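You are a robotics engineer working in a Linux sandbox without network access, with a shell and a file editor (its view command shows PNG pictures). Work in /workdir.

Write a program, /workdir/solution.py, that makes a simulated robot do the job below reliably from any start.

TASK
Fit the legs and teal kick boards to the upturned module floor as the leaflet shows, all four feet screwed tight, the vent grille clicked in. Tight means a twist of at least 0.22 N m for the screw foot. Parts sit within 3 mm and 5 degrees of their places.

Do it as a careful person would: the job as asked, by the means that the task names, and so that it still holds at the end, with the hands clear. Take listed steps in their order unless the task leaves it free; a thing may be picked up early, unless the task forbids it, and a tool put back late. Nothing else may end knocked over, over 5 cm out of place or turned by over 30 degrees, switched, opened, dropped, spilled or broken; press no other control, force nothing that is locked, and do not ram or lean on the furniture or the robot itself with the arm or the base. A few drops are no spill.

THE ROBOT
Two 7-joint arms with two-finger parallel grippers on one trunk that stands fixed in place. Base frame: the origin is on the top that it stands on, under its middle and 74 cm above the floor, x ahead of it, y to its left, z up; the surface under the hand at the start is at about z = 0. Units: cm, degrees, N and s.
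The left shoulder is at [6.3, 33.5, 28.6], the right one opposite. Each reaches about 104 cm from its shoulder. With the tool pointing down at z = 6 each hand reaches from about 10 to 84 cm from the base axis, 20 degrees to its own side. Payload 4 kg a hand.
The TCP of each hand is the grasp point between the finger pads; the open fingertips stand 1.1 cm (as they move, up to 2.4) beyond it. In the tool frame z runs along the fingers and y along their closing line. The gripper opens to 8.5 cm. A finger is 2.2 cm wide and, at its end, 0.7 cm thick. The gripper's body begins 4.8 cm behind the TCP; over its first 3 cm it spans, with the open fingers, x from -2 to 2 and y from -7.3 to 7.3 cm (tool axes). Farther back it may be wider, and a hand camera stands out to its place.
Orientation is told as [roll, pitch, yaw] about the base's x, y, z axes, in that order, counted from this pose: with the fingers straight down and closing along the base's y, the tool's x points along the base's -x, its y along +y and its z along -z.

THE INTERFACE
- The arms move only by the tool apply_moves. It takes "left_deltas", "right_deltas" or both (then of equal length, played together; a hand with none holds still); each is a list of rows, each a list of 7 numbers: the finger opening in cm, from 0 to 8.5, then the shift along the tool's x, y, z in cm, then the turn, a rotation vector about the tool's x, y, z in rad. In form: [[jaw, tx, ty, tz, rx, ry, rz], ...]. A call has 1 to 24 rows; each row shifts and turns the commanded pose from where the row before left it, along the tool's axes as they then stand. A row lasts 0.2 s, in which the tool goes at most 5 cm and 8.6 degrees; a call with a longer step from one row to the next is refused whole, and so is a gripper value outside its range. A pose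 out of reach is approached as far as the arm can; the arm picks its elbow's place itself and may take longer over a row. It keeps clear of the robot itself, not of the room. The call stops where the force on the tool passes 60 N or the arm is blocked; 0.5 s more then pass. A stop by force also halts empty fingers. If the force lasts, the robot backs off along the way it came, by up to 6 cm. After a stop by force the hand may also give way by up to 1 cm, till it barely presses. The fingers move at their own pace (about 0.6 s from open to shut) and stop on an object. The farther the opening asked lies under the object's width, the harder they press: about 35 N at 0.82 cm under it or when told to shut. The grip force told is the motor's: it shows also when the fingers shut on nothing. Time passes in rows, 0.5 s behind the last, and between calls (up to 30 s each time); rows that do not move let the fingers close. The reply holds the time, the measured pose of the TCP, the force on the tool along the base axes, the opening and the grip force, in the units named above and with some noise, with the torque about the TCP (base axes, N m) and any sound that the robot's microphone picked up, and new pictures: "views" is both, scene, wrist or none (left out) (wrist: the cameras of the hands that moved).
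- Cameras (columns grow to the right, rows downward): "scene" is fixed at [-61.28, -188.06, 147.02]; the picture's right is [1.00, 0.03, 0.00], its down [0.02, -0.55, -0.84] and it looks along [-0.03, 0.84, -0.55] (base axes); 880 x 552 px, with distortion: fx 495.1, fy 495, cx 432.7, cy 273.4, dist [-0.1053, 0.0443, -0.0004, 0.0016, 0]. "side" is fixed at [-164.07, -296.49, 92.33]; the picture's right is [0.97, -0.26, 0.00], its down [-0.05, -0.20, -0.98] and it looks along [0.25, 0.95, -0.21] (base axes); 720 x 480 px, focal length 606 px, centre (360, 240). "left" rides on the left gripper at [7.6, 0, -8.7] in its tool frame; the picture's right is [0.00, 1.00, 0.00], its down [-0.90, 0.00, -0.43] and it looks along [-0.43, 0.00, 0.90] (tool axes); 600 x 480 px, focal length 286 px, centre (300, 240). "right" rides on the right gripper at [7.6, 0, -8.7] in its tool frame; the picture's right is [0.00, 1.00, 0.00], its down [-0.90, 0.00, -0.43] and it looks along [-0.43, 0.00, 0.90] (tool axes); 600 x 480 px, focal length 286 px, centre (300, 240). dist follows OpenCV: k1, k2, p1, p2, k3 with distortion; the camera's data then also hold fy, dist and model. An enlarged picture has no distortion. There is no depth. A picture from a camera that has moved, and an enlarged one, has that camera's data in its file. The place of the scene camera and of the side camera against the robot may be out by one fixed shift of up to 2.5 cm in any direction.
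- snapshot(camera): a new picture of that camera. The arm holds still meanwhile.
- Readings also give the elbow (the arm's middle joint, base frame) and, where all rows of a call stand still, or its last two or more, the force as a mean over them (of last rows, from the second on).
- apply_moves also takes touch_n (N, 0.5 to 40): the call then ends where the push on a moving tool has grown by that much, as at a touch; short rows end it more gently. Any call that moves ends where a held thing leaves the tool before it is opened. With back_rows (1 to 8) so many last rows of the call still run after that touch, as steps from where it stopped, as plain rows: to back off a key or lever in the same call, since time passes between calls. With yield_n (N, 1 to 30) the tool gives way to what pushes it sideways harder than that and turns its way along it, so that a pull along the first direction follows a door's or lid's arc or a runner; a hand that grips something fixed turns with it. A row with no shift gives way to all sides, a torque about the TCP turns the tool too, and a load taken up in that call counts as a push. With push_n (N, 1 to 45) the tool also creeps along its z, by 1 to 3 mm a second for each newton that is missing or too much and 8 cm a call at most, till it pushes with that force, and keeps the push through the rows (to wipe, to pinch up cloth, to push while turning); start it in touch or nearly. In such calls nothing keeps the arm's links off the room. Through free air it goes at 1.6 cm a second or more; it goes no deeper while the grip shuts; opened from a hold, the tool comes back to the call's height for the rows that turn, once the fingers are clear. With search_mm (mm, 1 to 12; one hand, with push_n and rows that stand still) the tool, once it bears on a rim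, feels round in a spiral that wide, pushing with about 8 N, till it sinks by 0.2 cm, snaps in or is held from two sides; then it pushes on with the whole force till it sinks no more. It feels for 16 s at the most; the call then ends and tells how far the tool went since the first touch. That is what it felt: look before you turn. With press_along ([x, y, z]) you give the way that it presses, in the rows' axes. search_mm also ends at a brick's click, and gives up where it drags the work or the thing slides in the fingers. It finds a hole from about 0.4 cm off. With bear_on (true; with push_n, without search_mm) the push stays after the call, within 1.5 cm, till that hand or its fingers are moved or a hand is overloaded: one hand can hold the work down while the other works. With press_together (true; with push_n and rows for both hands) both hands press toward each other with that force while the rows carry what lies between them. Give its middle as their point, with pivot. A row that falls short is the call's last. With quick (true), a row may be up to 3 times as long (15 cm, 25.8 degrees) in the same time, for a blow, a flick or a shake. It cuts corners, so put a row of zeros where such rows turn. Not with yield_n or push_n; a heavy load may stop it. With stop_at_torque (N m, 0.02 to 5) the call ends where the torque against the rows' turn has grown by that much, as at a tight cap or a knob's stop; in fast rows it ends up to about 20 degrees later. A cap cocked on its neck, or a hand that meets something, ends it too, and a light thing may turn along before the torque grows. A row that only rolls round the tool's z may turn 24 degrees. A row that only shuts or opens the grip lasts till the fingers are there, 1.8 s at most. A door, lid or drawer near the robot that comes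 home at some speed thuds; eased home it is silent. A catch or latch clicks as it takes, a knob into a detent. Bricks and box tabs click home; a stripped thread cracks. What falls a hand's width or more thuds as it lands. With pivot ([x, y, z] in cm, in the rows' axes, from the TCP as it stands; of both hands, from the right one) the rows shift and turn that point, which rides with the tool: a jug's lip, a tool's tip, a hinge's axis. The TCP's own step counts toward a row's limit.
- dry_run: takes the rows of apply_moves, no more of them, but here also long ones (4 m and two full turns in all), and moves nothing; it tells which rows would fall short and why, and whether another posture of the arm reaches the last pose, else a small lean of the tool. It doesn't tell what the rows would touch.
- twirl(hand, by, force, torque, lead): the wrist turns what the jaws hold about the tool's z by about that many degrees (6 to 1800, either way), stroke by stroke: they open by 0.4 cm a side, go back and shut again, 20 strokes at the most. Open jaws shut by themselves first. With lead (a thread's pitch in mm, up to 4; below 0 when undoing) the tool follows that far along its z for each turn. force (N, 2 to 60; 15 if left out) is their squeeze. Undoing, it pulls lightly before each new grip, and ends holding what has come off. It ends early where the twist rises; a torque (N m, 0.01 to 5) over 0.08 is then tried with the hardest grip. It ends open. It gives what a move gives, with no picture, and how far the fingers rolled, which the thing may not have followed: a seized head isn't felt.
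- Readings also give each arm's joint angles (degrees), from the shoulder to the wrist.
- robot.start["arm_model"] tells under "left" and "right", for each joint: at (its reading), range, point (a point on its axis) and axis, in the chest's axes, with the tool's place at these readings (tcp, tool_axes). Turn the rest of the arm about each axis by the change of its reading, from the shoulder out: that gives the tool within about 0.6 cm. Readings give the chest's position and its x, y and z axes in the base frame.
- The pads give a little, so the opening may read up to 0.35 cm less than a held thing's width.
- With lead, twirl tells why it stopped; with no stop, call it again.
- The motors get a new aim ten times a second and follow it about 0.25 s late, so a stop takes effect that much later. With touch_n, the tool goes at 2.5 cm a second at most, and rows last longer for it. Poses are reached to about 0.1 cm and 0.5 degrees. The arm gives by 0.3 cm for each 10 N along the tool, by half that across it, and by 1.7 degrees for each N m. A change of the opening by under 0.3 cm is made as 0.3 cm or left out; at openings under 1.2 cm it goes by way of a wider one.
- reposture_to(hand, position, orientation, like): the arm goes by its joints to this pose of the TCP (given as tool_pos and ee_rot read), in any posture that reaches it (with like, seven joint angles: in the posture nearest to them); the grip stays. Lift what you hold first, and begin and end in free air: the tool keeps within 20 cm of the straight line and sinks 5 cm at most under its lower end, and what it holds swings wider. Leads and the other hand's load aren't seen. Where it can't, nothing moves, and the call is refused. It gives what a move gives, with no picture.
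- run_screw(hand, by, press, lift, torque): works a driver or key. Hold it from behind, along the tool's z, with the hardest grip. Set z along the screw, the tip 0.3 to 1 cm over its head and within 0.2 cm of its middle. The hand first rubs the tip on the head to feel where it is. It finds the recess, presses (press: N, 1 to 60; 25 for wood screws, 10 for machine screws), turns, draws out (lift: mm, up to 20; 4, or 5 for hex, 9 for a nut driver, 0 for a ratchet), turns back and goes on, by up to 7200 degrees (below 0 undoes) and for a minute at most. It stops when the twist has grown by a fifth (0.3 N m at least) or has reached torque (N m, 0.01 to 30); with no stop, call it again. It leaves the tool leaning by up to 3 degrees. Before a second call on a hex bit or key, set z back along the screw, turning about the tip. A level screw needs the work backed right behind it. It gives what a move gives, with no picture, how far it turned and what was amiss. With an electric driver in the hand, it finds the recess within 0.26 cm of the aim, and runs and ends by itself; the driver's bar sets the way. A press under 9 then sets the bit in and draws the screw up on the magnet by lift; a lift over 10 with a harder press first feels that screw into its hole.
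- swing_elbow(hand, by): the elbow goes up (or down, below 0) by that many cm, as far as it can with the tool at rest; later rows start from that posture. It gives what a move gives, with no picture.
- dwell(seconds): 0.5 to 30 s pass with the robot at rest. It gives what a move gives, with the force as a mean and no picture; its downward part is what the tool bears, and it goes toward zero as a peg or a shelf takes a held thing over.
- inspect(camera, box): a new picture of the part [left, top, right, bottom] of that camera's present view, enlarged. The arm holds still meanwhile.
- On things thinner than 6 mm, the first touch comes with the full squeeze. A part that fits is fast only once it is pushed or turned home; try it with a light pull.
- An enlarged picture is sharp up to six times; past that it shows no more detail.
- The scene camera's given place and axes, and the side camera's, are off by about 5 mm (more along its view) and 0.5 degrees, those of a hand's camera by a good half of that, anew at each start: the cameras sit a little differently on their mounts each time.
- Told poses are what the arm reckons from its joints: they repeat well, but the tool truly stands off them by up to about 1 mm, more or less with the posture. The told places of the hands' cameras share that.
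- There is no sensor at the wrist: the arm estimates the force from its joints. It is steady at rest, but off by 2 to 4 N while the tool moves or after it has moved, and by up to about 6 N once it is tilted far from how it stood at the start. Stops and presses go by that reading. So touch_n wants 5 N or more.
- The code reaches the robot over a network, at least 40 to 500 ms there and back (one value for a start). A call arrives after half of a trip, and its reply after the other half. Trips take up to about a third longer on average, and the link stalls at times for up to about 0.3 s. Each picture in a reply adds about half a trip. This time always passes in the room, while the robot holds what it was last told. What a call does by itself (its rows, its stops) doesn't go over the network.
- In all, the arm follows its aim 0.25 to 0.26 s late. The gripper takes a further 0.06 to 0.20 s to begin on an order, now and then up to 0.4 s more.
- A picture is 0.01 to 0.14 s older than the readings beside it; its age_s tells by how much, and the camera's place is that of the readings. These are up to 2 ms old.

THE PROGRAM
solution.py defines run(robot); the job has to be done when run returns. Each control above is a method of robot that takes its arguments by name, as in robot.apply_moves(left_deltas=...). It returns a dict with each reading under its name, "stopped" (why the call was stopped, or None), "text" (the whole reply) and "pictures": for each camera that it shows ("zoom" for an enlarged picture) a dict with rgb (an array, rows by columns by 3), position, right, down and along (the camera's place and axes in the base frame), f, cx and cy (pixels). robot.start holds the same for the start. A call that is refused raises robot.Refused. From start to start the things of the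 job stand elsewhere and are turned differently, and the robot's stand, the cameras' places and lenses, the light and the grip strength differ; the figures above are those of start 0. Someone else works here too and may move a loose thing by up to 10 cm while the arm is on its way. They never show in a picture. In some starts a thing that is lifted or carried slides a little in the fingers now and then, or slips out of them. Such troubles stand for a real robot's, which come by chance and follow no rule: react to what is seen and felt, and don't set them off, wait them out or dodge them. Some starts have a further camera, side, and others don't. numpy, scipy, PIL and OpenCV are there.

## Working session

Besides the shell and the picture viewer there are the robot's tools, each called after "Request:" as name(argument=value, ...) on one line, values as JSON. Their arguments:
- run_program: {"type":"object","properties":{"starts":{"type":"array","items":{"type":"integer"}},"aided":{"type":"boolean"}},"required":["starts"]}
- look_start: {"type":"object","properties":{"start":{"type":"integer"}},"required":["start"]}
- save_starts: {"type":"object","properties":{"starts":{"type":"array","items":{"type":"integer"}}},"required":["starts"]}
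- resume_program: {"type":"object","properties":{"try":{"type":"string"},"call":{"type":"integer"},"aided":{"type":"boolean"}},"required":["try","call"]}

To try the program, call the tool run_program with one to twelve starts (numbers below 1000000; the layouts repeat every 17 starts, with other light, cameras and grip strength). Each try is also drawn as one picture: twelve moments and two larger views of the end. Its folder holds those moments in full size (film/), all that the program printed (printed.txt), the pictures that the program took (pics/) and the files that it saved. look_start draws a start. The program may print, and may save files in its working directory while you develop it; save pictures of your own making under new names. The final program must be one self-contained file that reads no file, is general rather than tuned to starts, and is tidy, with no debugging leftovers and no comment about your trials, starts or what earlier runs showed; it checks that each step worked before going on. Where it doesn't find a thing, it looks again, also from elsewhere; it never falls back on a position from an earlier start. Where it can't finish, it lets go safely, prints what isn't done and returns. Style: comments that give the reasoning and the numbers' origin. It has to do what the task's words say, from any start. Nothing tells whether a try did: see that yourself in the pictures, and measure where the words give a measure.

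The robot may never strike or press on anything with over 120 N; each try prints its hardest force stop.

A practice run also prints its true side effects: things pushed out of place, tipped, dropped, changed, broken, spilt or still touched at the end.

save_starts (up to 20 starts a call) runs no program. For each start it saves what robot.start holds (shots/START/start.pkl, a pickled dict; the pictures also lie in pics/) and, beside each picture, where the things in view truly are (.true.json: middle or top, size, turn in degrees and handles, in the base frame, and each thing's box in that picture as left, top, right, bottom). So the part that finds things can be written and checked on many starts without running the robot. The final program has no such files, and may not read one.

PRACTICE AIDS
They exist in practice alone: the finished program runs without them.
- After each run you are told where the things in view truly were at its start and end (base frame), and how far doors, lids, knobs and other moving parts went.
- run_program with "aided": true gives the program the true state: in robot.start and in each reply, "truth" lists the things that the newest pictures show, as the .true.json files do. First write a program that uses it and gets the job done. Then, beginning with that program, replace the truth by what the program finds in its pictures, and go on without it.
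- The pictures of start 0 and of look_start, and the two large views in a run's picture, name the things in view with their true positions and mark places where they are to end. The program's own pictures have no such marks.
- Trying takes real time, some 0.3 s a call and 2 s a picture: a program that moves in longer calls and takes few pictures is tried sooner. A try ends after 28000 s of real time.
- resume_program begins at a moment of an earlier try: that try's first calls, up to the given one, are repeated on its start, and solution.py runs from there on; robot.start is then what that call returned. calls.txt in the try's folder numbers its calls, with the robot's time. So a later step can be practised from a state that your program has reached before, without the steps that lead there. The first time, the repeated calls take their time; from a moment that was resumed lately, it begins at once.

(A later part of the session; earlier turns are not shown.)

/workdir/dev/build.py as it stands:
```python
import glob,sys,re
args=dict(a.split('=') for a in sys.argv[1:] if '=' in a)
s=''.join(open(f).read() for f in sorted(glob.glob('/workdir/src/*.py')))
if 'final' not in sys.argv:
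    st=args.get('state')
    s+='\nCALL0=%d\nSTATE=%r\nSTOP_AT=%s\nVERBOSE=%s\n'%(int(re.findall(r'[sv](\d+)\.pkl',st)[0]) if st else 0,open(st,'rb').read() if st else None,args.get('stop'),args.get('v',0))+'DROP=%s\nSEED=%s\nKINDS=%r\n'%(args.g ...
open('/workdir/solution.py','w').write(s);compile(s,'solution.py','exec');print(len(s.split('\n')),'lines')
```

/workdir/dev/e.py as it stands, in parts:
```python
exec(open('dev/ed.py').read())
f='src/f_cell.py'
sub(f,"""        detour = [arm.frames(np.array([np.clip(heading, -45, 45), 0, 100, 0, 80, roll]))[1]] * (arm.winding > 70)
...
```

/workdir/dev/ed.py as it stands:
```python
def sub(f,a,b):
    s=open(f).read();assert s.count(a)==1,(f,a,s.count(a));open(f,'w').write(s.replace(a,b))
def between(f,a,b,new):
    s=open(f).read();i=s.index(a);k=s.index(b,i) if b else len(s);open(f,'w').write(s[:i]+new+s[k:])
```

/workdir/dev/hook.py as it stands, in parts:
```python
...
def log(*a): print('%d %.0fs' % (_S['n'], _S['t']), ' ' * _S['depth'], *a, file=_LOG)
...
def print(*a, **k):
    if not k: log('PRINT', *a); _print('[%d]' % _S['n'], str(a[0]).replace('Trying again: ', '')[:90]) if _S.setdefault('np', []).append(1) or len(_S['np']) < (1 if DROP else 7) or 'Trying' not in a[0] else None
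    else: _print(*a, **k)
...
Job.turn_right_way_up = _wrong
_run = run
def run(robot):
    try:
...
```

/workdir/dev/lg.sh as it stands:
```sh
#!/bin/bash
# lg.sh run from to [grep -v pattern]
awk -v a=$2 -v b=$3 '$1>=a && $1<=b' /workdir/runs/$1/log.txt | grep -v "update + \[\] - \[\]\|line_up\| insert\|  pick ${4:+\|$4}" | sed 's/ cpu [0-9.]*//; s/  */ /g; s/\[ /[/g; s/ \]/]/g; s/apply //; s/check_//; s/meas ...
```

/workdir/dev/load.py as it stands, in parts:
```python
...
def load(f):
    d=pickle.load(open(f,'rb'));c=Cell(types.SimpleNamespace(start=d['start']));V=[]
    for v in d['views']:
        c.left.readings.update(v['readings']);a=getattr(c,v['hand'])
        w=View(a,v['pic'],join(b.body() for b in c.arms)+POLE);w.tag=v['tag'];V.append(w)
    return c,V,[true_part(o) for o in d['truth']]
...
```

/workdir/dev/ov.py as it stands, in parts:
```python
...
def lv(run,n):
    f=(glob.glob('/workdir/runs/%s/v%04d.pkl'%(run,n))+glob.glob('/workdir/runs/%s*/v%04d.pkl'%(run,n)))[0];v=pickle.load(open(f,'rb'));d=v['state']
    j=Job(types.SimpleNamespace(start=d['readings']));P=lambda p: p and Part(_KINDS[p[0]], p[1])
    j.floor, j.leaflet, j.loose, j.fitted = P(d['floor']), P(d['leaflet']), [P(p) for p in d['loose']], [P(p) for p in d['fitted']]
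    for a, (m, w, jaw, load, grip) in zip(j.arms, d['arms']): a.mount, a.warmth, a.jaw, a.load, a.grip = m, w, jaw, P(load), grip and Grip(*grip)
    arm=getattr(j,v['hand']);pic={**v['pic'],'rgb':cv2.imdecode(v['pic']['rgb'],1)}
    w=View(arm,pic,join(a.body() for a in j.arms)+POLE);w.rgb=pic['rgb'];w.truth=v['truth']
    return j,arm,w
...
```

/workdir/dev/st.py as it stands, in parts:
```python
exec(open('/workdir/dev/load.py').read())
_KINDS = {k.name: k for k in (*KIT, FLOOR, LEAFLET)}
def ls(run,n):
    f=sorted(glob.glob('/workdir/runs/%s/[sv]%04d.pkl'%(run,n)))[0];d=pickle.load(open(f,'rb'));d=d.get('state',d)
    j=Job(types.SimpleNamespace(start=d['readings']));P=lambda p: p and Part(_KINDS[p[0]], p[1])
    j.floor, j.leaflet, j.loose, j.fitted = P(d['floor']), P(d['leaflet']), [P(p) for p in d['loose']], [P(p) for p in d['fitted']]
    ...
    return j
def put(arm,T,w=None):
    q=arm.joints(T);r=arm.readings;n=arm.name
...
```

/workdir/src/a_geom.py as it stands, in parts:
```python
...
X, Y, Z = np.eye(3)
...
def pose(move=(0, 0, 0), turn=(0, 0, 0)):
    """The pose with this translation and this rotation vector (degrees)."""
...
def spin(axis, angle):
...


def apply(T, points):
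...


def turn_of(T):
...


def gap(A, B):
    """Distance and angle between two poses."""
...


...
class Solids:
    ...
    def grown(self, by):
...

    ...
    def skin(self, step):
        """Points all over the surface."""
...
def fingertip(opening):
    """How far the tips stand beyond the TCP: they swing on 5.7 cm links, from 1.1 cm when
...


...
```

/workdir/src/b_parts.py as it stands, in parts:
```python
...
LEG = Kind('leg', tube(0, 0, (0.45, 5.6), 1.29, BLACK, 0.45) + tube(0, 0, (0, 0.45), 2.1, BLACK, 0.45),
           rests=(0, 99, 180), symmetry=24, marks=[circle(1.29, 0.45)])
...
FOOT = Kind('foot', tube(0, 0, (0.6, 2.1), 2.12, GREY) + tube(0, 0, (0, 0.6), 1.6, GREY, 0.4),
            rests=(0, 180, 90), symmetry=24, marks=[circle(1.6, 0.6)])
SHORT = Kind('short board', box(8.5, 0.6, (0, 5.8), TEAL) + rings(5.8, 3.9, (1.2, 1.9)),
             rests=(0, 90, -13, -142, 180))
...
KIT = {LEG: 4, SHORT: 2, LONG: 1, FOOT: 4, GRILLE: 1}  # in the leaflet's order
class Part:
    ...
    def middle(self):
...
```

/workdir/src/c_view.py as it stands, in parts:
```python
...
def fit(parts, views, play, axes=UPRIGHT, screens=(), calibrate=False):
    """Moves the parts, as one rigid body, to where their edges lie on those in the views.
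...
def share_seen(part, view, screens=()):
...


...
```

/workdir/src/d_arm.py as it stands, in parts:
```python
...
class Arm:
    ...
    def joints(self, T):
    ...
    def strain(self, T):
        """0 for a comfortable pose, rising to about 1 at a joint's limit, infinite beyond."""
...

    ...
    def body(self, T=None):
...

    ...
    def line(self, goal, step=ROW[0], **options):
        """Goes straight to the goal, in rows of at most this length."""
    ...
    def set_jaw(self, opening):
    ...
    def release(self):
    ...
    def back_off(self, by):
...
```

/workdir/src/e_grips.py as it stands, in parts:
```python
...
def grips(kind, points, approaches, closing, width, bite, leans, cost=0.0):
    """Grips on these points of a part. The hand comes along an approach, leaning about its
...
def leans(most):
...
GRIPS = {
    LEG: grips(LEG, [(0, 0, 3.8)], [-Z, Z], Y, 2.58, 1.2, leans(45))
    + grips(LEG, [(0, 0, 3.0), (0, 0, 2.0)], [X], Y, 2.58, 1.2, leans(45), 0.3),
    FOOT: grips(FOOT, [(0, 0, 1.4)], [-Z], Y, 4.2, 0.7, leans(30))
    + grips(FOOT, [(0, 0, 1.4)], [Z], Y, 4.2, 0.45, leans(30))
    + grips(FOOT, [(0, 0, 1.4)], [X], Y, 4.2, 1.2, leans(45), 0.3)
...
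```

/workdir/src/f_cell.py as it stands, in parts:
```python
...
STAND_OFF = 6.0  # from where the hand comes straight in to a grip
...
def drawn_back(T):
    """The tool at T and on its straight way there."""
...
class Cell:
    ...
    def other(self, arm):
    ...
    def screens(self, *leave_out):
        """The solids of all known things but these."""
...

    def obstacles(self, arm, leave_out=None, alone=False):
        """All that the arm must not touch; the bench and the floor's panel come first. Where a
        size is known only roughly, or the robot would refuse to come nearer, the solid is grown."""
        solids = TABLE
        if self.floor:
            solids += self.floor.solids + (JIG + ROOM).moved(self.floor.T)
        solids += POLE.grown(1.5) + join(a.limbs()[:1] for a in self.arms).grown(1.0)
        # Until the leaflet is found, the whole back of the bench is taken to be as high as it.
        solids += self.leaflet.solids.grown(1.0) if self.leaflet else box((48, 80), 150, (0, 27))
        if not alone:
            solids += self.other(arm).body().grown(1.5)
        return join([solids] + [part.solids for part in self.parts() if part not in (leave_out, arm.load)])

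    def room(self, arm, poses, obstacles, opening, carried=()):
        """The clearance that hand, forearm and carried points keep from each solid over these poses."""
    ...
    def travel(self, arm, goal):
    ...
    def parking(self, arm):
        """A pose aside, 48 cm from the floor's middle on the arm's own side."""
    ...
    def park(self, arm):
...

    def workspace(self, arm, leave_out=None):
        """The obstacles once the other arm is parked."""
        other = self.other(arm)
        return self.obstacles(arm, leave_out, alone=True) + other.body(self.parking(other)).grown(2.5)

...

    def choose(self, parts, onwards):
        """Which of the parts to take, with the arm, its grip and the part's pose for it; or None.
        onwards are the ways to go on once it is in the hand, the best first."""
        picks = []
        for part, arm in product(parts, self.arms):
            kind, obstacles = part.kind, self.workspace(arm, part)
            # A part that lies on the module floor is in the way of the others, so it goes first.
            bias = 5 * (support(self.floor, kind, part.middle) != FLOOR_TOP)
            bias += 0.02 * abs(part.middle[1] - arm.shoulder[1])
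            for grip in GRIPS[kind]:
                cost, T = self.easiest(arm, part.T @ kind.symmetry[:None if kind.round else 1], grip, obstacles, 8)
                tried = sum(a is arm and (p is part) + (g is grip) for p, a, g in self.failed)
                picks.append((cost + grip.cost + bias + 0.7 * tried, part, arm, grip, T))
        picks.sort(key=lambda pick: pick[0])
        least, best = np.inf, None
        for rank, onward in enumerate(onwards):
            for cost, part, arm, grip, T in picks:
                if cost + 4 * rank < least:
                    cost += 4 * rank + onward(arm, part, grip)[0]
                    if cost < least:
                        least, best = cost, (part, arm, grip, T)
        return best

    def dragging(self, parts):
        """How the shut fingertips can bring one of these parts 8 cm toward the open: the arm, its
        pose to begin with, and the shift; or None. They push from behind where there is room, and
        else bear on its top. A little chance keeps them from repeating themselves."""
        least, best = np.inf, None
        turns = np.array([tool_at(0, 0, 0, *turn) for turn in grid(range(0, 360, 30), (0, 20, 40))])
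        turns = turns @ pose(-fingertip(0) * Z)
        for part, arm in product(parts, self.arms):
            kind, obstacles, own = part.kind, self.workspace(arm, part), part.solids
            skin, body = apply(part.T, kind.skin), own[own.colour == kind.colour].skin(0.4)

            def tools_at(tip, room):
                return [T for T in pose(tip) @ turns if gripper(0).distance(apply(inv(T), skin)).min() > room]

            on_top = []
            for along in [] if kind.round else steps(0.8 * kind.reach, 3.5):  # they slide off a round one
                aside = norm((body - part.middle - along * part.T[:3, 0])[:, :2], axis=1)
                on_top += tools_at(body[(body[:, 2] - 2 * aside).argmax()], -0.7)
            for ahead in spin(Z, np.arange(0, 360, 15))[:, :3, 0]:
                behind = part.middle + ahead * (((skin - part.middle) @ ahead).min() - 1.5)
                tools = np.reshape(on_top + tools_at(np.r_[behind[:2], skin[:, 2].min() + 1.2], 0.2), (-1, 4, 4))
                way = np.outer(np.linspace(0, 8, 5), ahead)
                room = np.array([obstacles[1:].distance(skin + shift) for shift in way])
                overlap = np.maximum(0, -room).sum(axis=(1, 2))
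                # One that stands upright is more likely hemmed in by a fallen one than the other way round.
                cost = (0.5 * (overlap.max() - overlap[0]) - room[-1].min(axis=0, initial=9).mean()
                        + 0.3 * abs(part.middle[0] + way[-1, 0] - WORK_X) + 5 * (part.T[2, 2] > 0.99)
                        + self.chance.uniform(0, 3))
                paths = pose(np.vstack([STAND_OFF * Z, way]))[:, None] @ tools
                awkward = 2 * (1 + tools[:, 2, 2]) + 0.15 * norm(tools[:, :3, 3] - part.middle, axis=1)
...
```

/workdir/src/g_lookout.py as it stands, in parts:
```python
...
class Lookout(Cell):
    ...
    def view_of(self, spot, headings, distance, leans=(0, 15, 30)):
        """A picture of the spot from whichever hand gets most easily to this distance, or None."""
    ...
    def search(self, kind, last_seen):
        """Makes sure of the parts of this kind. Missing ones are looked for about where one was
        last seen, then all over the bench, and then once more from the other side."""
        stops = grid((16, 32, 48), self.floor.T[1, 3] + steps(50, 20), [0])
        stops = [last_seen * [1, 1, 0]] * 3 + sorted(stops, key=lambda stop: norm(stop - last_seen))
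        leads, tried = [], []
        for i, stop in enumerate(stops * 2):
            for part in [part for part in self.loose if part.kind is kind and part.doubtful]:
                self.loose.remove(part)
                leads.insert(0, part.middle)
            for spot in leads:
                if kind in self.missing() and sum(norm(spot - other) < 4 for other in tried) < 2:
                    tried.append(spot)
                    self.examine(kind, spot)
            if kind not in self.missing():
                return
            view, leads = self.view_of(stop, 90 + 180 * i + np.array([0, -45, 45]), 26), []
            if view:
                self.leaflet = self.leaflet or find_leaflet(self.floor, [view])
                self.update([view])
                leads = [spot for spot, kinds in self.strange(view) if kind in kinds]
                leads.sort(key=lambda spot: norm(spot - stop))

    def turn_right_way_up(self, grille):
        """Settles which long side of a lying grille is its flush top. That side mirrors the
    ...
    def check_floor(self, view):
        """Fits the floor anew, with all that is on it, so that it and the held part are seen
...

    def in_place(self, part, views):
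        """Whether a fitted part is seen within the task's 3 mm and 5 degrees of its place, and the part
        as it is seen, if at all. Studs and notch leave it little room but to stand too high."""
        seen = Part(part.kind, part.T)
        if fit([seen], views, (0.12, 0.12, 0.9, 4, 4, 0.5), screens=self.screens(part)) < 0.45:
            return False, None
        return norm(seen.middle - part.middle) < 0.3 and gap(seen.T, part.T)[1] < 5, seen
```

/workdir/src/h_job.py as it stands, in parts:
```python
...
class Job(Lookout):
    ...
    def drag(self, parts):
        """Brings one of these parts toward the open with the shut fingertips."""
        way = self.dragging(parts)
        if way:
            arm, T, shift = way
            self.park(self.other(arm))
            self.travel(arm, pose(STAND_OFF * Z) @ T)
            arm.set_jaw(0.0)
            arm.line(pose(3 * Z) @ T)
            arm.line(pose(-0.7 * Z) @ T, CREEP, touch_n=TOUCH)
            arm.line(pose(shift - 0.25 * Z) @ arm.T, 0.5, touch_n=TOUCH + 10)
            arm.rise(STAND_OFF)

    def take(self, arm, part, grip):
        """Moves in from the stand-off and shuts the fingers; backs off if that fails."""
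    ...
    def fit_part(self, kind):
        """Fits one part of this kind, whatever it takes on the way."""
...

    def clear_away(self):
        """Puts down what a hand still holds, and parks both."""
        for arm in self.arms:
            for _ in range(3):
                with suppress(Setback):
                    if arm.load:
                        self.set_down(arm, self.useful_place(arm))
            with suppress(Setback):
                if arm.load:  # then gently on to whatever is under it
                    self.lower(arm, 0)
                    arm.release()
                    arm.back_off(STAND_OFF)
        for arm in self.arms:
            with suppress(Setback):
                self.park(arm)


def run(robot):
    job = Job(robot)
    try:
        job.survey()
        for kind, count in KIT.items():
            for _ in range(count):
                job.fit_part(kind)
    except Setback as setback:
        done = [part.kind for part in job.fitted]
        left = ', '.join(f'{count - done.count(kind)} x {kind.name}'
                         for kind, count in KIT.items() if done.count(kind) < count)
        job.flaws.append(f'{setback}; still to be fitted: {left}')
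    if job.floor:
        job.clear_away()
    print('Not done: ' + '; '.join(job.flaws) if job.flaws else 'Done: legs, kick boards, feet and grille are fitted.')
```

```bash
cd /workdir && W=150 dev/lg.sh 047_start346 86 185 "travel\|hold\|floor\|touch_n" | head -40; echo; W=150 dev/lg.sh 047_start354 142 175 "hold\|floor" | head -24; echo;  W=150 dev/lg.sh 047_start352 200 272 "travel" | head -50
```

```text
86 192s in_place leg True [0.01 0.02 0.02 0.16]
86 192s === fit_part leg
86 192s choose [41.37 -26.57 4.65] right grip [0. 0. 4.99] [0. 0. -1.] q [10. 29. 121. -0. 29. -7.]
89 198s confirm 0.91 [0.01 -0.07 0.]
94 204s INJECTED DROP leg [41.32 -23.01 11.98]
95 206s . r 5 {} [40.09 -15.43 16.92] F [0.8 0.4 -0.6] w 3.75 heard: thud
96 208s PRINT Trying again: the leg slipped out of the fingers.
98 212s update + [] - [('leg', [46.2, -18.8, 2.8])]
105 229s recognise leg [45.7 -18.5 2.] 3 (array([44.9 , -17.42, 2.08]), array([-0.23, 0.9 , -0.36]))
114 253s recognise leg [47.4 -19.2 2.] 3 (array([46.87, -18.92, 2.84]), array([-0., -0., 1.]))
114 253s choose [17.14 -14.17 2.8] right grip [-0.37 0. 5.2] [0.26 0. -0.97] q [60. 30. 133. -0. 32. -0.]
117 271s confirm 0.96 [0.11 -0.02 0.]
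137 299s in_place leg True [0.02 -0.02 0.06 0.26]
137 299s === fit_part leg
137 299s choose None
137 299s drag 
137 299s dragging None
137 299s PRINT Trying again: no hand can get at the leg.
144 327s recognise leg [46.9 -18.9 2.8] 3 (array([46.87, -18.93, 2.8]), array([0., 0., 1.]))
148 344s . r swing 0 {'by': 20} [42.92 -14.69 14.61] F [-0.6 0.2 0.6] w 8.52 
152 354s recognise leg [44.9 -17.4 2.1] 3 (array([44.9 , -17.46, 2.03]), array([0.85, 0.36, -0.38]))
152 354s choose None
152 354s drag 
152 354s dragging None
152 354s PRINT Trying again: no hand can get at the leg.
159 388s recognise leg [44.9 -17.5 2.] 3 (array([46.85, -18.94, 2.8]), array([0., -0., 1.]))
166 414s recognise leg [46.9 -18.9 2.8] 3 (array([44.89, -17.41, 2.06]), array([-0.93, -0.03, -0.36]))
166 414s choose None
166 414s drag 
166 414s dragging None
166 414s PRINT Trying again: no hand can get at the leg.
173 452s recognise leg [44.9 -17.4 2.1] 3 (array([44.87, -17.48, 2.09]), array([0.93, -0.02, -0.36]))
180 477s recognise leg [46.9 -18.9 2.8] 3 (array([46.86, -18.91, 2.8]), array([-0., 0., 1.]))
180 477s choose None
180 477s drag 
180 477s dragging None
180 477s PRINT Trying again: no hand can get at the leg.

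142 298s in_place leg True [-0.09 -0.02 0.07 0.75]
142 298s === fit_part leg
142 298s choose None
142 298s drag 
142 298s dragging left [6.96 -8.89 3.06] [-0.56 0.32 -0.77] [-6.93 -4. 0.]
143 304s travel r [28. -52.79 32.] [-42. -1. 105. 0. 76. 7.] [-22. -2. 20. 106. 1. 76. -8.]
144 310s travel l [6.96 -8.89 9.06] [-71. 51. 84. -26. 79. -28.] [63. 52. -14. 84. -16. 75. -36.]
147 316s . l 15 {'touch_n': 8.0} [6.93 -8.8 2.59] F [1.2 3.2 6.1] w 0.0 
148 321s . l 17 {'touch_n': 18.0} [0.44 -12.89 2.56] F [7.2 3. 9.2] w 0.0 
149 322s PRINT Trying again: no hand can get at the leg.
150 324s travel l [7.64 -12.49 12.89] [-72. 43. 86. -25. 72. -42.] [65. 44. -12. 86. -18. 69. -48.]
151 325s recognise leg [1.5 -10.5 1.7] 1 (array([-4.47, -13.7 , 1.67]), array([-0. , 0.99, -0.16]))
151 325s choose [-4.47 -13.7 1.67] left grip [-1.42 0. 3.82] [0.87 0. -0.5] q [-118. 64. 65. 23. 84. 29.]
152 330s PRINT Trying again: no free way for the left hand.
152 330s choose [-4.47 -13.7 1.67] left grip [-1.42 0. 2.82] [0.87 0. -0.5] q [-118. 63. 67. 24. 82. 29.]
153 335s PRINT Trying again: no free way for the left hand.
153 335s choose [-4.47 -13.7 1.67] left grip [-1.42 0. 3.82] [0.87 0. -0.5] q [-118. 64. 65. 23. 84. -151.]
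154 341s PRINT Trying again: no free way for the left hand.
154 341s choose [-4.47 -13.7 1.67] left grip [-1.42 0. 3.82] [0.87 0. -0.5] q [-118. 64. 65. 23. 84. 29.]
155 345s PRINT Trying again: no free way for the left hand.
155 345s choose [-4.47 -13.7 1.67] left grip [-1.42 0. 2.82] [0.87 0. -0.5] q [-118. 63. 67. 24. 82. 29.]
156 351s PRINT Trying again: no free way for the left hand.
156 351s choose [-4.47 -13.7 1.67] left grip [-1.42 0. 3.82] [0.87 0. -0.5] q [-118. 64. 65. 23. 84. -151.]
157 356s PRINT Trying again: no free way for the left hand.

200 471s hold m 0.88 d [-0.04 -0.03 0.08] [-0.22 0.67 0.13] at [37.72 8.62 22.39]
203 481s . r swing 0 {'by': 20} [38.05 5.4 16.77] F [1.1 2.1 -1.8] w 2.55 
204 482s hold m 0.88 d [-0.01 -0.01 0.] [0.01 -0.45 -0.01] at [38.24 4.47 14.3]
208 486s hold m 0.89 d [-0.01 0. -0.] [-0.01 -0.02 0.] at [38.34 4.52 11.96]
208 486s floor m 0.89 [0.02 -0.09 0.12]
212 495s . r 24 {'touch_n': 8.0} [38.12 5.26 8.63] F [1. 0.6 0.8] w 2.55 
213 497s . r 6 {'touch_n': 8.0} [38.08 5.26 7.17] F [-0.9 0.9 1.] w 2.55 
214 498s hold m 0.87 d [0.01 0.01 -0.01] [-0.01 -0.11 0.01] at [38.26 4.38 4.71]
217 501s floor m 0.86 [-0.01 -0.05 -0.01]
217 501s in_place leg True [0.01 -0.02 0.04 0.35]
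217 501s === fit_part short board
217 501s choose [34.43 24.62 3.4] left grip [0. 0. 5.65] [0. 0. -1.] q [-16. 26. 133. 0. 21. -17.]
222 515s confirm 0.92 [0.02 -0.07 0.]
224 519s . l 9 {'touch_n': 10.0} [34.4 24.55 6.22] F [1.2 -0.9 1.9] w 3.26 
227 522s hold m 0.87 d [0.07 -0.01 -0.03] [0.33 0.14 -0.07] at [34.47 24.56 11.49]
229 527s hold m 0.90 d [0.01 -0.01 0.02] [0.19 -0.15 -0.08] at [32.48 -18.56 13.1]
233 531s hold m 0.91 d [0. -0.02 -0.] [0.12 -0.28 0.07] at [32.51 -18.6 10.94]
233 531s floor m 0.85 [-0.01 0.34 -0.03]
237 536s hold m 0.88 d [-0.01 0.01 0.02] [0.14 -0. -0.08] at [32.6 -18.16 10.87]
237 536s floor m 0.87 [-0.04 0.02 -0.01]
241 544s . l 24 {'touch_n': 8.0} [32.4 -18.34 7.6] F [-1.6 -1.8 2.] w 1.18 
242 545s . l 1 {'touch_n': 8.0} [32.38 -18.34 7.51] F [-1.6 -2.3 2.1] w 1.18 
243 546s hold m 0.86 d [-0.01 -0.01 0.02] [0.06 -0.31 -0.05] at [32.47 -18.34 4.74]
246 550s floor m 0.72 [-0.01 -0.15 0.02]
246 550s in_place short board True [-0.07 0.06 -0.04 1.91]
246 550s === fit_part short board
246 550s choose [34.45 15.63 3.4] left grip [0. 0. 5.65] [0. 0. -1.] q [-31. 28. 127. 0. 25. -32.]
249 555s confirm 0.93 [-0.01 -0.09 0.]
251 559s . l 9 {'touch_n': 10.0} [34.44 15.5 6.16] F [1.1 0.6 1.6] w 3.18 
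254 562s hold m 0.84 d [0.01 -0.02 -0.02] [0.56 1.15 -0.2] at [34.43 15.6 11.4]
257 571s . l swing 0 {'by': 20} [32.4 8.46 15.98] F [2.2 -1.3 -1.2] w 1.18 
258 572s hold m 0.91 d [0. 0.01 0.04] [0.13 -0.53 -0.07] at [32.46 8.49 13.2]
262 576s hold m 0.87 d [-0. -0.02 0.] [0.06 -0.02 0.12] at [32.41 8.46 10.85]
262 576s floor m 0.82 [-0.02 -0.04 -0.1]
266 584s . l 24 {'touch_n': 8.0} [32.5 8.53 7.97] F [2.2 -1.4 -0.3] w 1.18 
267 586s . l 2 {'touch_n': 8.0} [32.59 8.38 7.58] F [1.1 -1.1 1.9] w 1.18 
268 586s hold m 0.84 d [0.01 -0.01 0.02] [0.11 0.09 0.04] at [32.6 8.38 4.76]
271 590s floor m 0.62 [0.03 0.03 -0.22]
271 590s in_place short board True [0.06 -0.02 0.21 0.75]
271 590s === fit_part long board
271 590s choose [21.97 42.99 2.9] left grip [2.02 0. 3.55] [-0.26 0. -0.97] q [17. 31. 139. 18. 23. 11.]
```

```bash
cd /workdir && python dev/ov.py 047_start346 105 114 144 152 cols=2
```

```text
(no output)
```

View /workdir/pics/m.png

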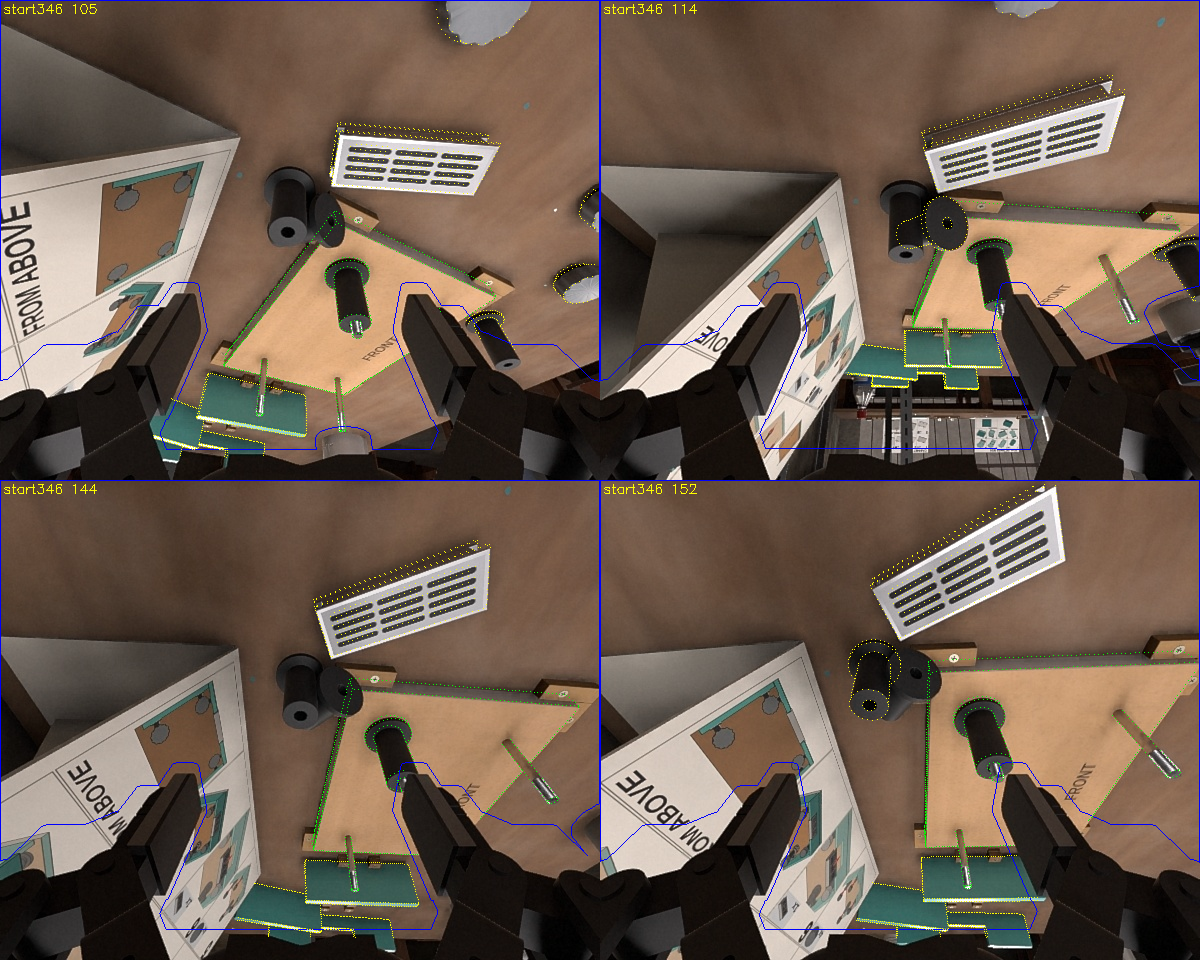

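```bash
cd /workdir && cat > dev/dg.py <<'P'
exec(open('/workdir/dev/st.py').read())
CASES=[('047_start354',142),('031_start201',160),('031_start201',193),('043_start326',179),('047_start346',137),('047_start352',163),('043_start330',172),('029_start200',233),('033_start203',685),('035_start302',162)]
def case(run,n):
    m=max(int(x[-8:-4]) for x in glob.glob('/workdir/runs/%s/[sv]*.pkl'%run) if int(x[-8:-4])<=n)
    j=ls(run,m);done=[p.kind for p in j.fitted];kind=next(k for k,c in KIT.items() if done.count(k)<c)
    rs=[x for x in glob.glob('/workdir/runs/%s/r*.pkl'%run) if int(x[-8:-4])==m]
    if rs:
        r=pickle.load(open(rs[0],'rb'))
        if r['T'] is not None: j.loose.append(Part(kind,r['T']))
    return j,[p for p in j.loose if p.kind is kind]
if len(sys.argv)<2:
  for run,n in CASES:
    j,parts=case(run,n)
    t=time.process_time();c=j.choose(parts,(j.seating,j.passing,j.standing,j.staging));t1=time.process_time()
    print(run,n,parts[0].kind.name,[(p.middle.round(1).tolist(),p.T[:3,2].round(1).tolist()) for p in parts],'grip',c and (c[1].name,c[2].T[:3,3].round(1).tolist(),c[1].joints(c[3]@c[2].T).round().tolist()),'%.0f'%(t1-t))
    if not c:
      for _ in range(2):
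        t1=time.process_time();d=j.dragging(parts)
        print('     drag',d and (d[0].name,apply(d[1],fingertip(0)*Z[None])[0].round(1).tolist(),d[1][:3,2].round(1).tolist(),d[2].round(1).tolist()),'%.0f'%(time.process_time()-t1))
P
python dev/dg.py; cat > dev/dg2.py <<'P'
import sys;sys.argv=['x','y']
exec(open('/workdir/dev/dg.py').read())
for run,n in CASES[:4]:
    j,parts=case(run,n);part=parts[0];print(run,n,j.left.upper,j.left.fore,j.left.hand)
    for arm in j.arms:
        ob=j.workspace(arm,part);res=[]
        for g in GRIPS[LEG]:
            for T in part.T@LEG.symmetry:
                t=T@g.T
                if t[2,2]>-0.45: continue
                s=max(arm.strain(t),arm.strain(t@pose(-6*Z)),arm.strain(pose(8*Z)@t))
                r=np.minimum(j.room(arm,drawn_back(t),ob,g.opening),j.room(arm,pose(np.outer([0,.5,1],8*Z))@t,ob,g.width))
                res.append((np.isfinite(s),r.min(),r.argmin(),t[:3,2],arm.joints(t)))
        ok=sorted([r for r in res if r[0]],key=lambda r:-r[1]);fr=[r for r in res if r[1]>0.12]
        print(' ',arm.name,len(res),'reach',len(ok),'free',len(fr),[(round(r[1],2),ob.T[r[2],:3,3].round().tolist(),ob.half[r[2]].round().tolist()) for r in ok[:2]],[r[4].round().tolist() for r in sorted(fr,key=lambda r:np.max(np.maximum(r[4]-arm.HIGH,arm.LOW-r[4])))[:2]])
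P
python dev/dg2.py; python - <<'P'
import pickle
d=pickle.load(open('/workdir/runs/047_start354/s0142.pkl','rb'));print(d['readings']['arm_model']['right']['range'])
P
```

```text
047_start354 142 leg [([1.5, -10.5, 1.7], [-0.9, -0.3, -0.2])] grip None 1
     drag ('left', [5.9, -9.3, 1.2], [-0.6, 0.3, -0.8], [-7.7, -2.1, 0.0]) 3
     drag ('left', [5.6, -8.1, 1.2], [-0.6, 0.3, -0.8], [-6.9, -4.0, 0.0]) 3
031_start201 160 leg [([3.3, -8.7, 1.7], [-1.0, -0.3, -0.2])] grip None 1
     drag ('left', [7.5, -6.3, 1.2], [-0.6, 0.3, -0.8], [-6.9, -4.0, 0.0]) 3
     drag ('left', [7.5, -6.3, 1.2], [-0.6, 0.3, -0.8], [-6.9, -4.0, 0.0]) 3
031_start201 193 leg [([3.2, -8.0, 1.5], [-0.9, -0.3, -0.2])] grip None 1
     drag None 3
     drag None 3
043_start326 179 leg [([10.0, -26.5, 1.7], [-0.2, -1.0, -0.2])] grip None 1
     drag None 3
     drag None 2
047_start346 137 leg [([44.9, -17.4, 2.1], [0.4, 0.8, -0.4]), ([46.9, -18.9, 2.8], [-0.0, -0.0, 1.0])] grip None 3
     drag None 8
     drag None 9
047_start352 163 leg [([19.3, -19.3, 1.7], [-0.4, 0.9, -0.2])] grip None 2
     drag ('left', [19.3, -14.7, 1.2], [0.0, 0.0, -1.0], [-0.0, -8.0, 0.0]) 3
     drag ('left', [19.3, -14.7, 1.2], [0.0, 0.0, -1.0], [-0.0, -8.0, 0.0]) 3
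043_start330 172 leg [([44.6, 20.7, 1.7], [-0.2, 1.0, -0.2])] grip None 1
     drag ('left', [44.6, 25.3, 1.2], [0.0, 0.0, -1.0], [-0.0, -8.0, 0.0]) 1
     drag ('left', [44.6, 25.3, 1.2], [0.0, 0.0, -1.0], [-0.0, -8.0, 0.0]) 1
029_start200 233 short board [([34.8, 52.1, 5.3], [-0.0, 1.0, -0.2]), ([34.5, 55.3, 3.5], [-0.0, 0.3, 1.0])] grip None 1
     drag ('left', [34.6, 52.0, 6.0], [0.0, 0.0, -1.0], [-0.0, -8.0, 0.0]) 2
     drag ('left', [34.6, 52.0, 6.0], [0.0, 0.0, -1.0], [-2.1, -7.7, 0.0]) 2
033_start203 685 grille [([44.9, -12.5, 1.9], [0.8, 0.1, -0.6])] grip None 1
     drag ('left', [44.9, -5.2, 1.2], [0.0, 0.0, -1.0], [-0.0, -8.0, 0.0]) 5
     drag ('left', [45.1, -14.0, 3.1], [0.0, 0.0, -1.0], [2.1, 7.7, 0.0]) 4
035_start302 162 short board [([34.0, 42.3, 2.0], [-0.0, -1.0, -0.1])] grip None 14
     drag ('left', [33.8, 42.5, 2.6], [0.0, 0.0, -1.0], [5.7, 5.7, 0.0]) 1
     drag ('left', [32.3, 36.3, 2.3], [0.0, 0.0, -1.0], [2.1, 7.7, 0.0]) 1
047_start354 142 42.07582797759302 31.448806018671043 30.960020994824923
  left 176 reach 77 free 0 [(np.float64(-0.59), [32.0, 0.0, -2.0], [48.0, 150.0, 2.0]), (np.float64(-0.59), [32.0, 0.0, -2.0], [48.0, 150.0, 2.0])] []
  right 176 reach 50 free 0 [(np.float64(-1.58), [0.0, 0.0, 2.0], [8.0, 8.0, 4.0]), (np.float64(-1.58), [0.0, 0.0, 2.0], [8.0, 8.0, 4.0])] []
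031_start201 160 42.08118938433181 31.4441934226337 30.950027463638868
  left 176 reach 84 free 0 [(np.float64(-1.05), [32.0, 0.0, -2.0], [48.0, 150.0, 2.0]), (np.float64(-1.05), [32.0, 0.0, -2.0], [48.0, 150.0, 2.0])] []
  right 176 reach 58 free 0 [(np.float64(-2.01), [0.0, 0.0, 2.0], [8.0, 8.0, 4.0]), (np.float64(-2.01), [0.0, 0.0, 2.0], [8.0, 8.0, 4.0])] []
031_start201 193 42.08118938433181 31.4441934226337 30.950027463638868
  left 170 reach 82 free 0 [(np.float64(-1.5), [0.0, 0.0, 2.0], [8.0, 8.0, 4.0]), (np.float64(-1.5), [0.0, 0.0, 2.0], [8.0, 8.0, 4.0])] []
  right 170 reach 53 free 0 [(np.float64(-2.56), [0.0, 0.0, 2.0], [8.0, 8.0, 4.0]), (np.float64(-2.81), [0.0, 0.0, 2.0], [8.0, 8.0, 4.0])] []
043_start326 179 42.07350829203573 31.451755117958044 30.960008074934343
  left 176 reach 81 free 0 [(np.float64(-1.15), [6.0, -33.0, 17.0], [8.0, 8.0, 19.0]), (np.float64(-1.15), [6.0, -33.0, 17.0], [8.0, 8.0, 19.0])] []
  right 176 reach 26 free 0 [(np.float64(-0.59), [32.0, 0.0, -2.0], [48.0, 150.0, 2.0]), (np.float64(-0.59), [32.0, 0.0, -2.0], [48.0, 150.0, 2.0])] []
[[-175.0, 175.0], [-126.0, 126.0], [-175.0, 175.0], [2.0, 145.0], [-175.0, 175.0], [-117.0, 117.0], [-175.0, 175.0]]
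```

```bash
cd /workdir && python - <<'P'
exec(open('dev/ed.py').read())
f='src/f_cell.py'
sub(f,'''other.body(self.parking(other)).grown(2.5)''','''other.body(self.parking(other))[1:].grown(2.5)''')
sub(f,'''    def obstacles(self, arm, leave_out=None, alone=False):''','''    def obstacles(self, arm, *leave_out, alone=False):''')
sub(f,'''if part not in (leave_out, arm.load)])''','''if part not in (*leave_out, arm.load)])''')
sub(f,'''    def workspace(self, arm, leave_out=None):''','''    def workspace(self, arm, *leave_out):''')
sub(f,'''self.obstacles(arm, leave_out, alone=True) + other''','''self.obstacles(arm, *leave_out, alone=True) + other''')
sub(f,'''    def dragging(self, parts):''','''    def dragging(self, parts, ignored=()):''')
sub(f,'''part.kind, self.workspace(arm, part), part.solids''','''part.kind, self.workspace(arm, part, *ignored), part.solids''')
sub(f,'''                behind = part.middle + ahead * (((skin - part.middle) @ ahead).min() - 1.5)
                tools = np.reshape(on_top + tools_at(np.r_[behind[:2], skin[:, 2].min() + 1.2], 0.2), (-1, 4, 4))
''','''                rear = part.middle + ahead * ((skin - part.middle) @ ahead).min()
                rear[2] = skin[:, 2].min() + 1.2
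                # Fingers that lean over the part must begin farther back.
                behind = tools_at(rear - 1.5 * ahead, 0.2) + tools_at(rear - 4 * ahead, 0.2)
                tools = np.reshape(on_top + behind, (-1, 4, 4))
''')
sub('src/h_job.py','''        """Brings one of these parts toward the open with the shut fingertips."""
        way = self.dragging(parts)
''','''        """Brings one of these parts toward the open with the shut fingertips; if need be, they
        shift other loose parts with it."""
        way = self.dragging(parts) or self.dragging(parts, ignored=self.loose)
''')
sub('src/e_grips.py','''    + grips(LEG, [(0, 0, 3.0)''','''    + grips(LEG, [(0, 0, 4.9)], [-Z], Y, 2.58, 0.6, leans(15), 2.5)
    + grips(LEG, [(0, 0, 3.0)''')
P
sed -i 's/d=j.dragging(parts)$/d=j.dragging(parts) or j.dragging(parts,j.loose)/' dev/dg.py; python dev/dg.py
```

```text
047_start354 142 leg [([1.5, -10.5, 1.7], [-0.9, -0.3, -0.2])] grip None 1
     drag ('left', [-5.6, -10.5, 1.2], [-0.6, 0.3, -0.8], [8.0, 0.0, 0.0]) 2
     drag ('left', [-5.6, -10.5, 1.2], [-0.6, 0.3, -0.8], [8.0, 0.0, 0.0]) 1
031_start201 160 leg [([3.3, -8.7, 1.7], [-1.0, -0.3, -0.2])] grip None 1
     drag ('left', [-3.4, -10.5, 1.2], [-0.6, 0.3, -0.8], [7.7, 2.1, 0.0]) 2
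     drag ('left', [-3.4, -10.5, 1.2], [-0.6, 0.3, -0.8], [7.7, 2.1, 0.0]) 2
031_start201 193 leg [([3.2, -8.0, 1.5], [-0.9, -0.3, -0.2])] grip None 1
     drag None 11
     drag None 10
043_start326 179 leg [([10.0, -26.5, 1.7], [-0.2, -1.0, -0.2])] grip None 0
     drag ('right', [4.1, -23.1, 1.2], [-0.3, -0.6, -0.8], [6.9, -4.0, 0.0]) 2
     drag ('left', [4.1, -23.1, 1.2], [-0.3, -0.6, -0.8], [6.9, -4.0, 0.0]) 2
047_start346 137 leg [([44.9, -17.4, 2.1], [0.4, 0.8, -0.4]), ([46.9, -18.9, 2.8], [-0.0, -0.0, 1.0])] grip ('right', [0.5, 0.0, 6.9], [18.0, 30.0, 124.0, 9.0, 11.0, -15.0]) 4
047_start352 163 leg [([19.3, -19.3, 1.7], [-0.4, 0.9, -0.2])] grip None 1
     drag ('left', [19.3, -14.7, 1.2], [0.0, 0.0, -1.0], [-0.0, -8.0, 0.0]) 4
     drag ('left', [19.3, -14.7, 1.2], [0.0, 0.0, -1.0], [-0.0, -8.0, 0.0]) 4
043_start330 172 leg [([44.6, 20.7, 1.7], [-0.2, 1.0, -0.2])] grip None 1
     drag ('left', [44.6, 25.3, 1.2], [0.0, 0.0, -1.0], [-0.0, -8.0, 0.0]) 2
     drag ('left', [44.6, 25.3, 1.2], [0.0, 0.0, -1.0], [-0.0, -8.0, 0.0]) 2
029_start200 233 short board [([34.8, 52.1, 5.3], [-0.0, 1.0, -0.2]), ([34.5, 55.3, 3.5], [-0.0, 0.3, 1.0])] grip None 1
     drag ('left', [34.6, 52.0, 6.0], [0.0, 0.0, -1.0], [-0.0, -8.0, 0.0]) 3
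     drag ('left', [34.6, 52.0, 6.0], [0.0, 0.0, -1.0], [-2.1, -7.7, 0.0]) 3
033_start203 685 grille [([44.9, -12.5, 1.9], [0.8, 0.1, -0.6])] grip None 1
     drag ('left', [44.9, -5.2, 1.2], [0.0, 0.0, -1.0], [-0.0, -8.0, 0.0]) 7
     drag ('left', [45.1, -14.0, 3.1], [0.0, 0.0, -1.0], [2.1, 7.7, 0.0]) 6
035_start302 162 short board [([34.0, 42.3, 2.0], [-0.0, -1.0, -0.1])] grip None 14
     drag ('left', [33.8, 42.5, 2.6], [0.0, 0.0, -1.0], [5.7, 5.7, 0.0]) 1
     drag ('left', [32.3, 36.3, 2.3], [0.0, 0.0, -1.0], [2.1, 7.7, 0.0]) 1
```

```bash
cd /workdir && cat > dev/tb.py <<'P'
import sys
_a=sys.argv[1:];sys.argv=['x'];__name__='x'
exec(open('/workdir/dev/ov.py').read())
run=_a[0]
for f in sorted(glob.glob('runs/%s/v*.pkl'%run)):
    n=int(f[-8:-4])
    if n<int(_a[1]): continue
    j,arm,v=lv(run,n);out=[]
    for p in [p for p in j.fitted if p.kind is SHORT]:
        sh=share_seen(p,v,j.screens(p))
        if sh<0.55 or norm(p.middle-v.eye)>30: out.append('-');continue
        j.check_floor(v);s=Part(p.kind,p.T);m=fit([s],[v],(0.12,0.3,0.5,9,2,0.5),p.T,screens=j.screens(p))
        out.append('%.2f %.0f m%.2f tilt %5.1f dz %5.2f'%(sh,norm(p.middle-v.eye),m,turn_of(inv(p.T)@s.T)[0],(s.middle-p.middle)[2]))
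    if set(out)-{'-'}: print(n,*['%-36s'%o for o in out])
P
python dev/tb.py 047_start352 271; grep "INJECTED\|===" runs/047_start352/log.txt | tail -9; ls runs/047_start352/film
```

```text
271 -                                    0.80 20 m0.82 tilt   1.3 dz  0.15   
347 -                                    0.84 23 m0.89 tilt  -7.6 dz  0.10   
365 0.68 29 m0.86 tilt   0.4 dz  0.32    -                                   
375 -                                    0.84 21 m0.81 tilt  -9.1 dz  0.09   
379 -                                    0.84 19 m0.84 tilt  -9.1 dz  0.10   
387 -                                    0.84 18 m0.82 tilt  -8.6 dz  0.11   
406 0.63 23 m0.99 tilt   0.7 dz -0.02    -                                   
430 0.82 23 m0.79 tilt  -1.1 dz  0.15    -                                   
440 0.72 18 m0.87 tilt  -5.1 dz  0.24    -                                   
456 0.64 19 m0.84 tilt  -0.2 dz  0.08    -                                   
460 0.61 17 m0.87 tilt  -0.0 dz -0.07    -                                   
480 0.79 23 m0.83 tilt  -0.4 dz  0.10    -                                   
491 0.72 18 m0.92 tilt   0.1 dz -0.09    -                                   
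507 -                                    0.64 19 m0.74 tilt  -9.3 dz  0.32   
511 -                                    0.61 17 m0.76 tilt  -9.1 dz  0.29   
518 -                                    0.60 16 m0.78 tilt  -8.8 dz  0.30   
547 -                                    0.79 27 m0.90 tilt  -8.9 dz -0.06   
554 -                                    0.83 27 m0.95 tilt  -7.8 dz  0.06   
246 550s  === fit_part short board
271 590s  === fit_part long board
280 606s   INJECTED DROP long board [29.01 37.84 14.07]
331 718s  === fit_part foot
339 734s   INJECTED DROP foot [40.07  1.05 14.16]
398 1053s  === fit_part foot
430 1307s  === fit_part foot
480 1592s  === fit_part foot
530 1887s  === fit_part grille
00_0s.png
01_49s.png
02_106s.png
03_177s.png
04_286s.png
05_401s.png
06_619s.png
07_811s.png
08_1039s.png
09_1362s.png
10_1678s.png
11_2101s.png
```

```bash
cd /workdir && python - <<'P'
exec(open('dev/ed.py').read())
between('src/g_lookout.py','    def in_place(self',None,'''    def in_place(self, part, view):
        """Whether a fitted part is seen within the task's 3 mm and 5 degrees of its place, and the part
        as it is seen, if at all. Studs and notch leave it little room but to stand too high; only a
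        short board can also lean, by 9 degrees, till its rings jam on the legs."""
        if view is None:
            return False, None
        self.check_floor(view)
        seen, (sideways, lean) = Part(part.kind, part.T), (0.45, 9) if part.kind is SHORT else (0.12, 4)
        if fit([seen], [view], (0.12, sideways, 0.9, lean, 4, 0.5), part.T, self.screens(part)) < 0.45:
            return False, None
        return norm(seen.middle - part.middle) < 0.3 and gap(seen.T, part.T)[1] < 5, seen
''')
f='src/h_job.py'
sub(f,'''            if view:
                self.check_floor(view)
                good, seen = self.in_place(part, [view])
                if good and (fast or kind is not FOOT):
                    return
                found = seen or found
''','''            good, seen = self.in_place(part, view)
            if good and (fast or kind is not FOOT):
                return
            found = seen or found
''')
sub(f,'''    def clear_away(self):''','''    def straighten(self, board):
        """Looks at a short board once more, since a knock may have left it leaning. A pinch where
        it should stand sets it upright."""
        for heading in (0, 180, 90, 270):
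            with suppress(Setback):
                if self.in_place(board, self.view_of(board.middle, heading + np.array([0, -45, 45]), 16))[0]:
                    return
                chosen = self.choose([board], [self.staying])
                if chosen:
                    _, arm, grip, _ = chosen
                    self.park(self.other(arm))
                    arm.set_jaw(grip.opening + 1.5)
                    self.travel(arm, board.T @ grip.T @ pose(-STAND_OFF * Z))
                    if self.take(arm, board, grip):
                        arm.release()
                        arm.back_off(STAND_OFF)
        self.flaws.append('a short board is not seen upright')

    def clear_away(self):''')
sub(f,'''                job.fit_part(kind)
''','''                job.fit_part(kind)
        for board in [part for part in job.fitted if part.kind is SHORT]:
            job.straighten(board)
''')
sub('src/f_cell.py','''    def choose(self, parts, onwards):''','''    def staying(self, arm, part, grip):
        return 0.0, part.T

    def choose(self, parts, onwards):''')
sub('dev/hook.py','''_run = run
''','''_str = Job.straighten
def _tilted(self, board):
    log('straighten')
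    if TILT:
        _, arm, grip, _ = self.choose([board], [self.staying]); T0 = board.T
        self.park(self.other(arm)); arm.set_jaw(grip.opening); self.travel(arm, board.T @ grip.T @ pose(-STAND_OFF * Z))
        if self.take(arm, board, grip):
            arm.line(T0 @ pose((0, 0.4, 0)) @ spin(X, -TILT) @ pose((0, -0.6, 0)) @ grip.T, 0.2, touch_n=15); arm.release(); arm.back_off(6); board.T = T0; log('TILTED')
    _str(self, board)
Job.straighten = _tilted
_run = run
''')
sub('dev/build.py',"+'WRONG=%s\\n'","+'TILT=%s\\n'%args.get('tilt',0)+'WRONG=%s\\n'")
P
cat > dev/ip2.py <<'P'
import sys
_a=sys.argv[1:];sys.argv=['x'];__name__='x'
exec(open('/workdir/dev/ov.py').read())
import collections
R=collections.defaultdict(list)
for f in sorted(sum((glob.glob('/workdir/runs/%s*/log.txt'%r) for r in _a),[])):
    run=f.split('/')[-2]
    for l in open(f):
        if ' in_place ' in l and 'board' in l:
            n=int(l.split()[0]);j,arm,v=lv(run,n);p=j.fitted[-1];ok,s=j.in_place(p,v)
            r=(run,n,bool(ok),s and (round(norm(s.middle-p.middle),2),round(gap(s.T,p.T)[1],1)));R[p.kind.name].append(r)
            if not ok or 'True' not in l: print(r,l.strip())
for k,r in R.items(): print(k,len(r),np.percentile([x[3] for x in r if x[3]],[50,90,100],axis=0).T)
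for n in (347,375,379,387,507,511,518,547,554):
    j,arm,v=lv('047_start352',n);p=[p for p in j.fitted if p.kind is SHORT][1];ok,s=j.in_place(p,v);print(n,ok,s and (round(norm(s.middle-p.middle),2),round(gap(s.T,p.T)[1],1)))
P
python dev/ip2.py 035 043 047
```

```text
('035_start303', 146, True, (np.float64(0.19), np.float64(0.2))) 146 286s   in_place short board False [ 0.06 -0.02  0.3   0.72] cpu 0.0
('043_start325', 221, False, (np.float64(0.32), np.float64(1.4))) 221 399s   in_place long board True [-0.01 -0.06  0.28  1.35] cpu 0.1
('047_start342', 282, True, (np.float64(0.29), np.float64(0.7))) 282 560s   in_place long board False [-0.04  0.04  0.32  0.9 ] cpu 0.0
short board 55 [[0.14 0.22 0.27]
 [0.9  1.56 3.6 ]]
long board 28 [[0.15 0.27 0.32]
 [0.65 1.03 2.3 ]]
347 False (np.float64(0.24), np.float64(7.6))
375 False (np.float64(0.25), np.float64(9.1))
379 False (np.float64(0.24), np.float64(9.0))
387 False (np.float64(0.22), np.float64(8.6))
507 False (np.float64(0.44), np.float64(9.3))
511 False (np.float64(0.41), np.float64(9.1))
518 False (np.float64(0.42), np.float64(9.1))
547 False (np.float64(0.75), np.float64(4.2))
554 False (np.float64(0.32), np.float64(7.8))
```

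```bash
cd /workdir && python dev/build.py state=runs/043_start328/v0489.pkl tilt=10
```

```text
2037 lines
```

Request:
resume_program(try="043_start328", call=489)

```text
start 328: the program ran to its end; ended at 2007 s after 135 calls; force stops 0; side effects: none; picture: runs/048_start328/film.png
truly, at the start (base frame, cm): plinth leg middle [43.4, -30.3, 2.8], turned -93.0 degrees; plinth leg middle [17.3, -39.5, 2.8], turned 30.0 degrees; plinth leg middle [39.0, -39.1, 2.8], turned 76.0 degrees; plinth leg middle [34.8, -50.6, 2.8], turned 86.0 degrees; short kick board middle [34.5, 18.0, 3.4], turned 0.0 degrees; short kick board middle [34.5, 27.0, 3.4], turned 0.0 degrees; long kick board middle [27.9, 36.4, 2.9], turned 177.0 degrees; screw foot middle [53.3, -49.4, 1.1], turned 167.0 degrees; screw foot middle [12.3, -3.4, 1.1], turned -170.0 degrees; screw foot middle [36.8, -23.0, 1.1], turned 91.0 degrees; screw foot middle [47.2, -16.1, 1.1], turned 47.0 degrees; vent grille middle [6.1, -20.4, 0.9], turned 59.0 degrees; plinth leaflet middle [62.5, -9.2, 13.3], turned -91.0 degrees; module floor middle [32.5, -5.0, 4.3], turned -90.0 degrees
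truly, at the end (base frame, cm): plinth leg middle [38.3, 4.4, 4.6], turned 157.0 degrees; plinth leg middle [26.7, -14.6, 4.6], turned 108.0 degrees; plinth leg middle [38.3, -14.6, 4.6], turned 105.0 degrees; plinth leg middle [26.6, 4.4, 4.6], turned -83.0 degrees; short kick board middle [32.5, 5.7, 4.7], turned 180.0 degrees; short kick board middle [32.4, -15.9, 4.7], turned 0.0 degrees; long kick board middle [25.5, -5.2, 4.7], turned -90.0 degrees; screw foot middle [38.3, 4.5, 8.4], turned -154.0 degrees; screw foot middle [26.7, -14.5, 8.4], turned 137.0 degrees; screw foot middle [26.7, 4.5, 8.4], turned 162.0 degrees; vent grille middle [23.2, -5.2, 5.7], turned 90.0 degrees
[526] the grille did not click in.
[624] Done: legs, kick boards, feet and grille are fitted.
```

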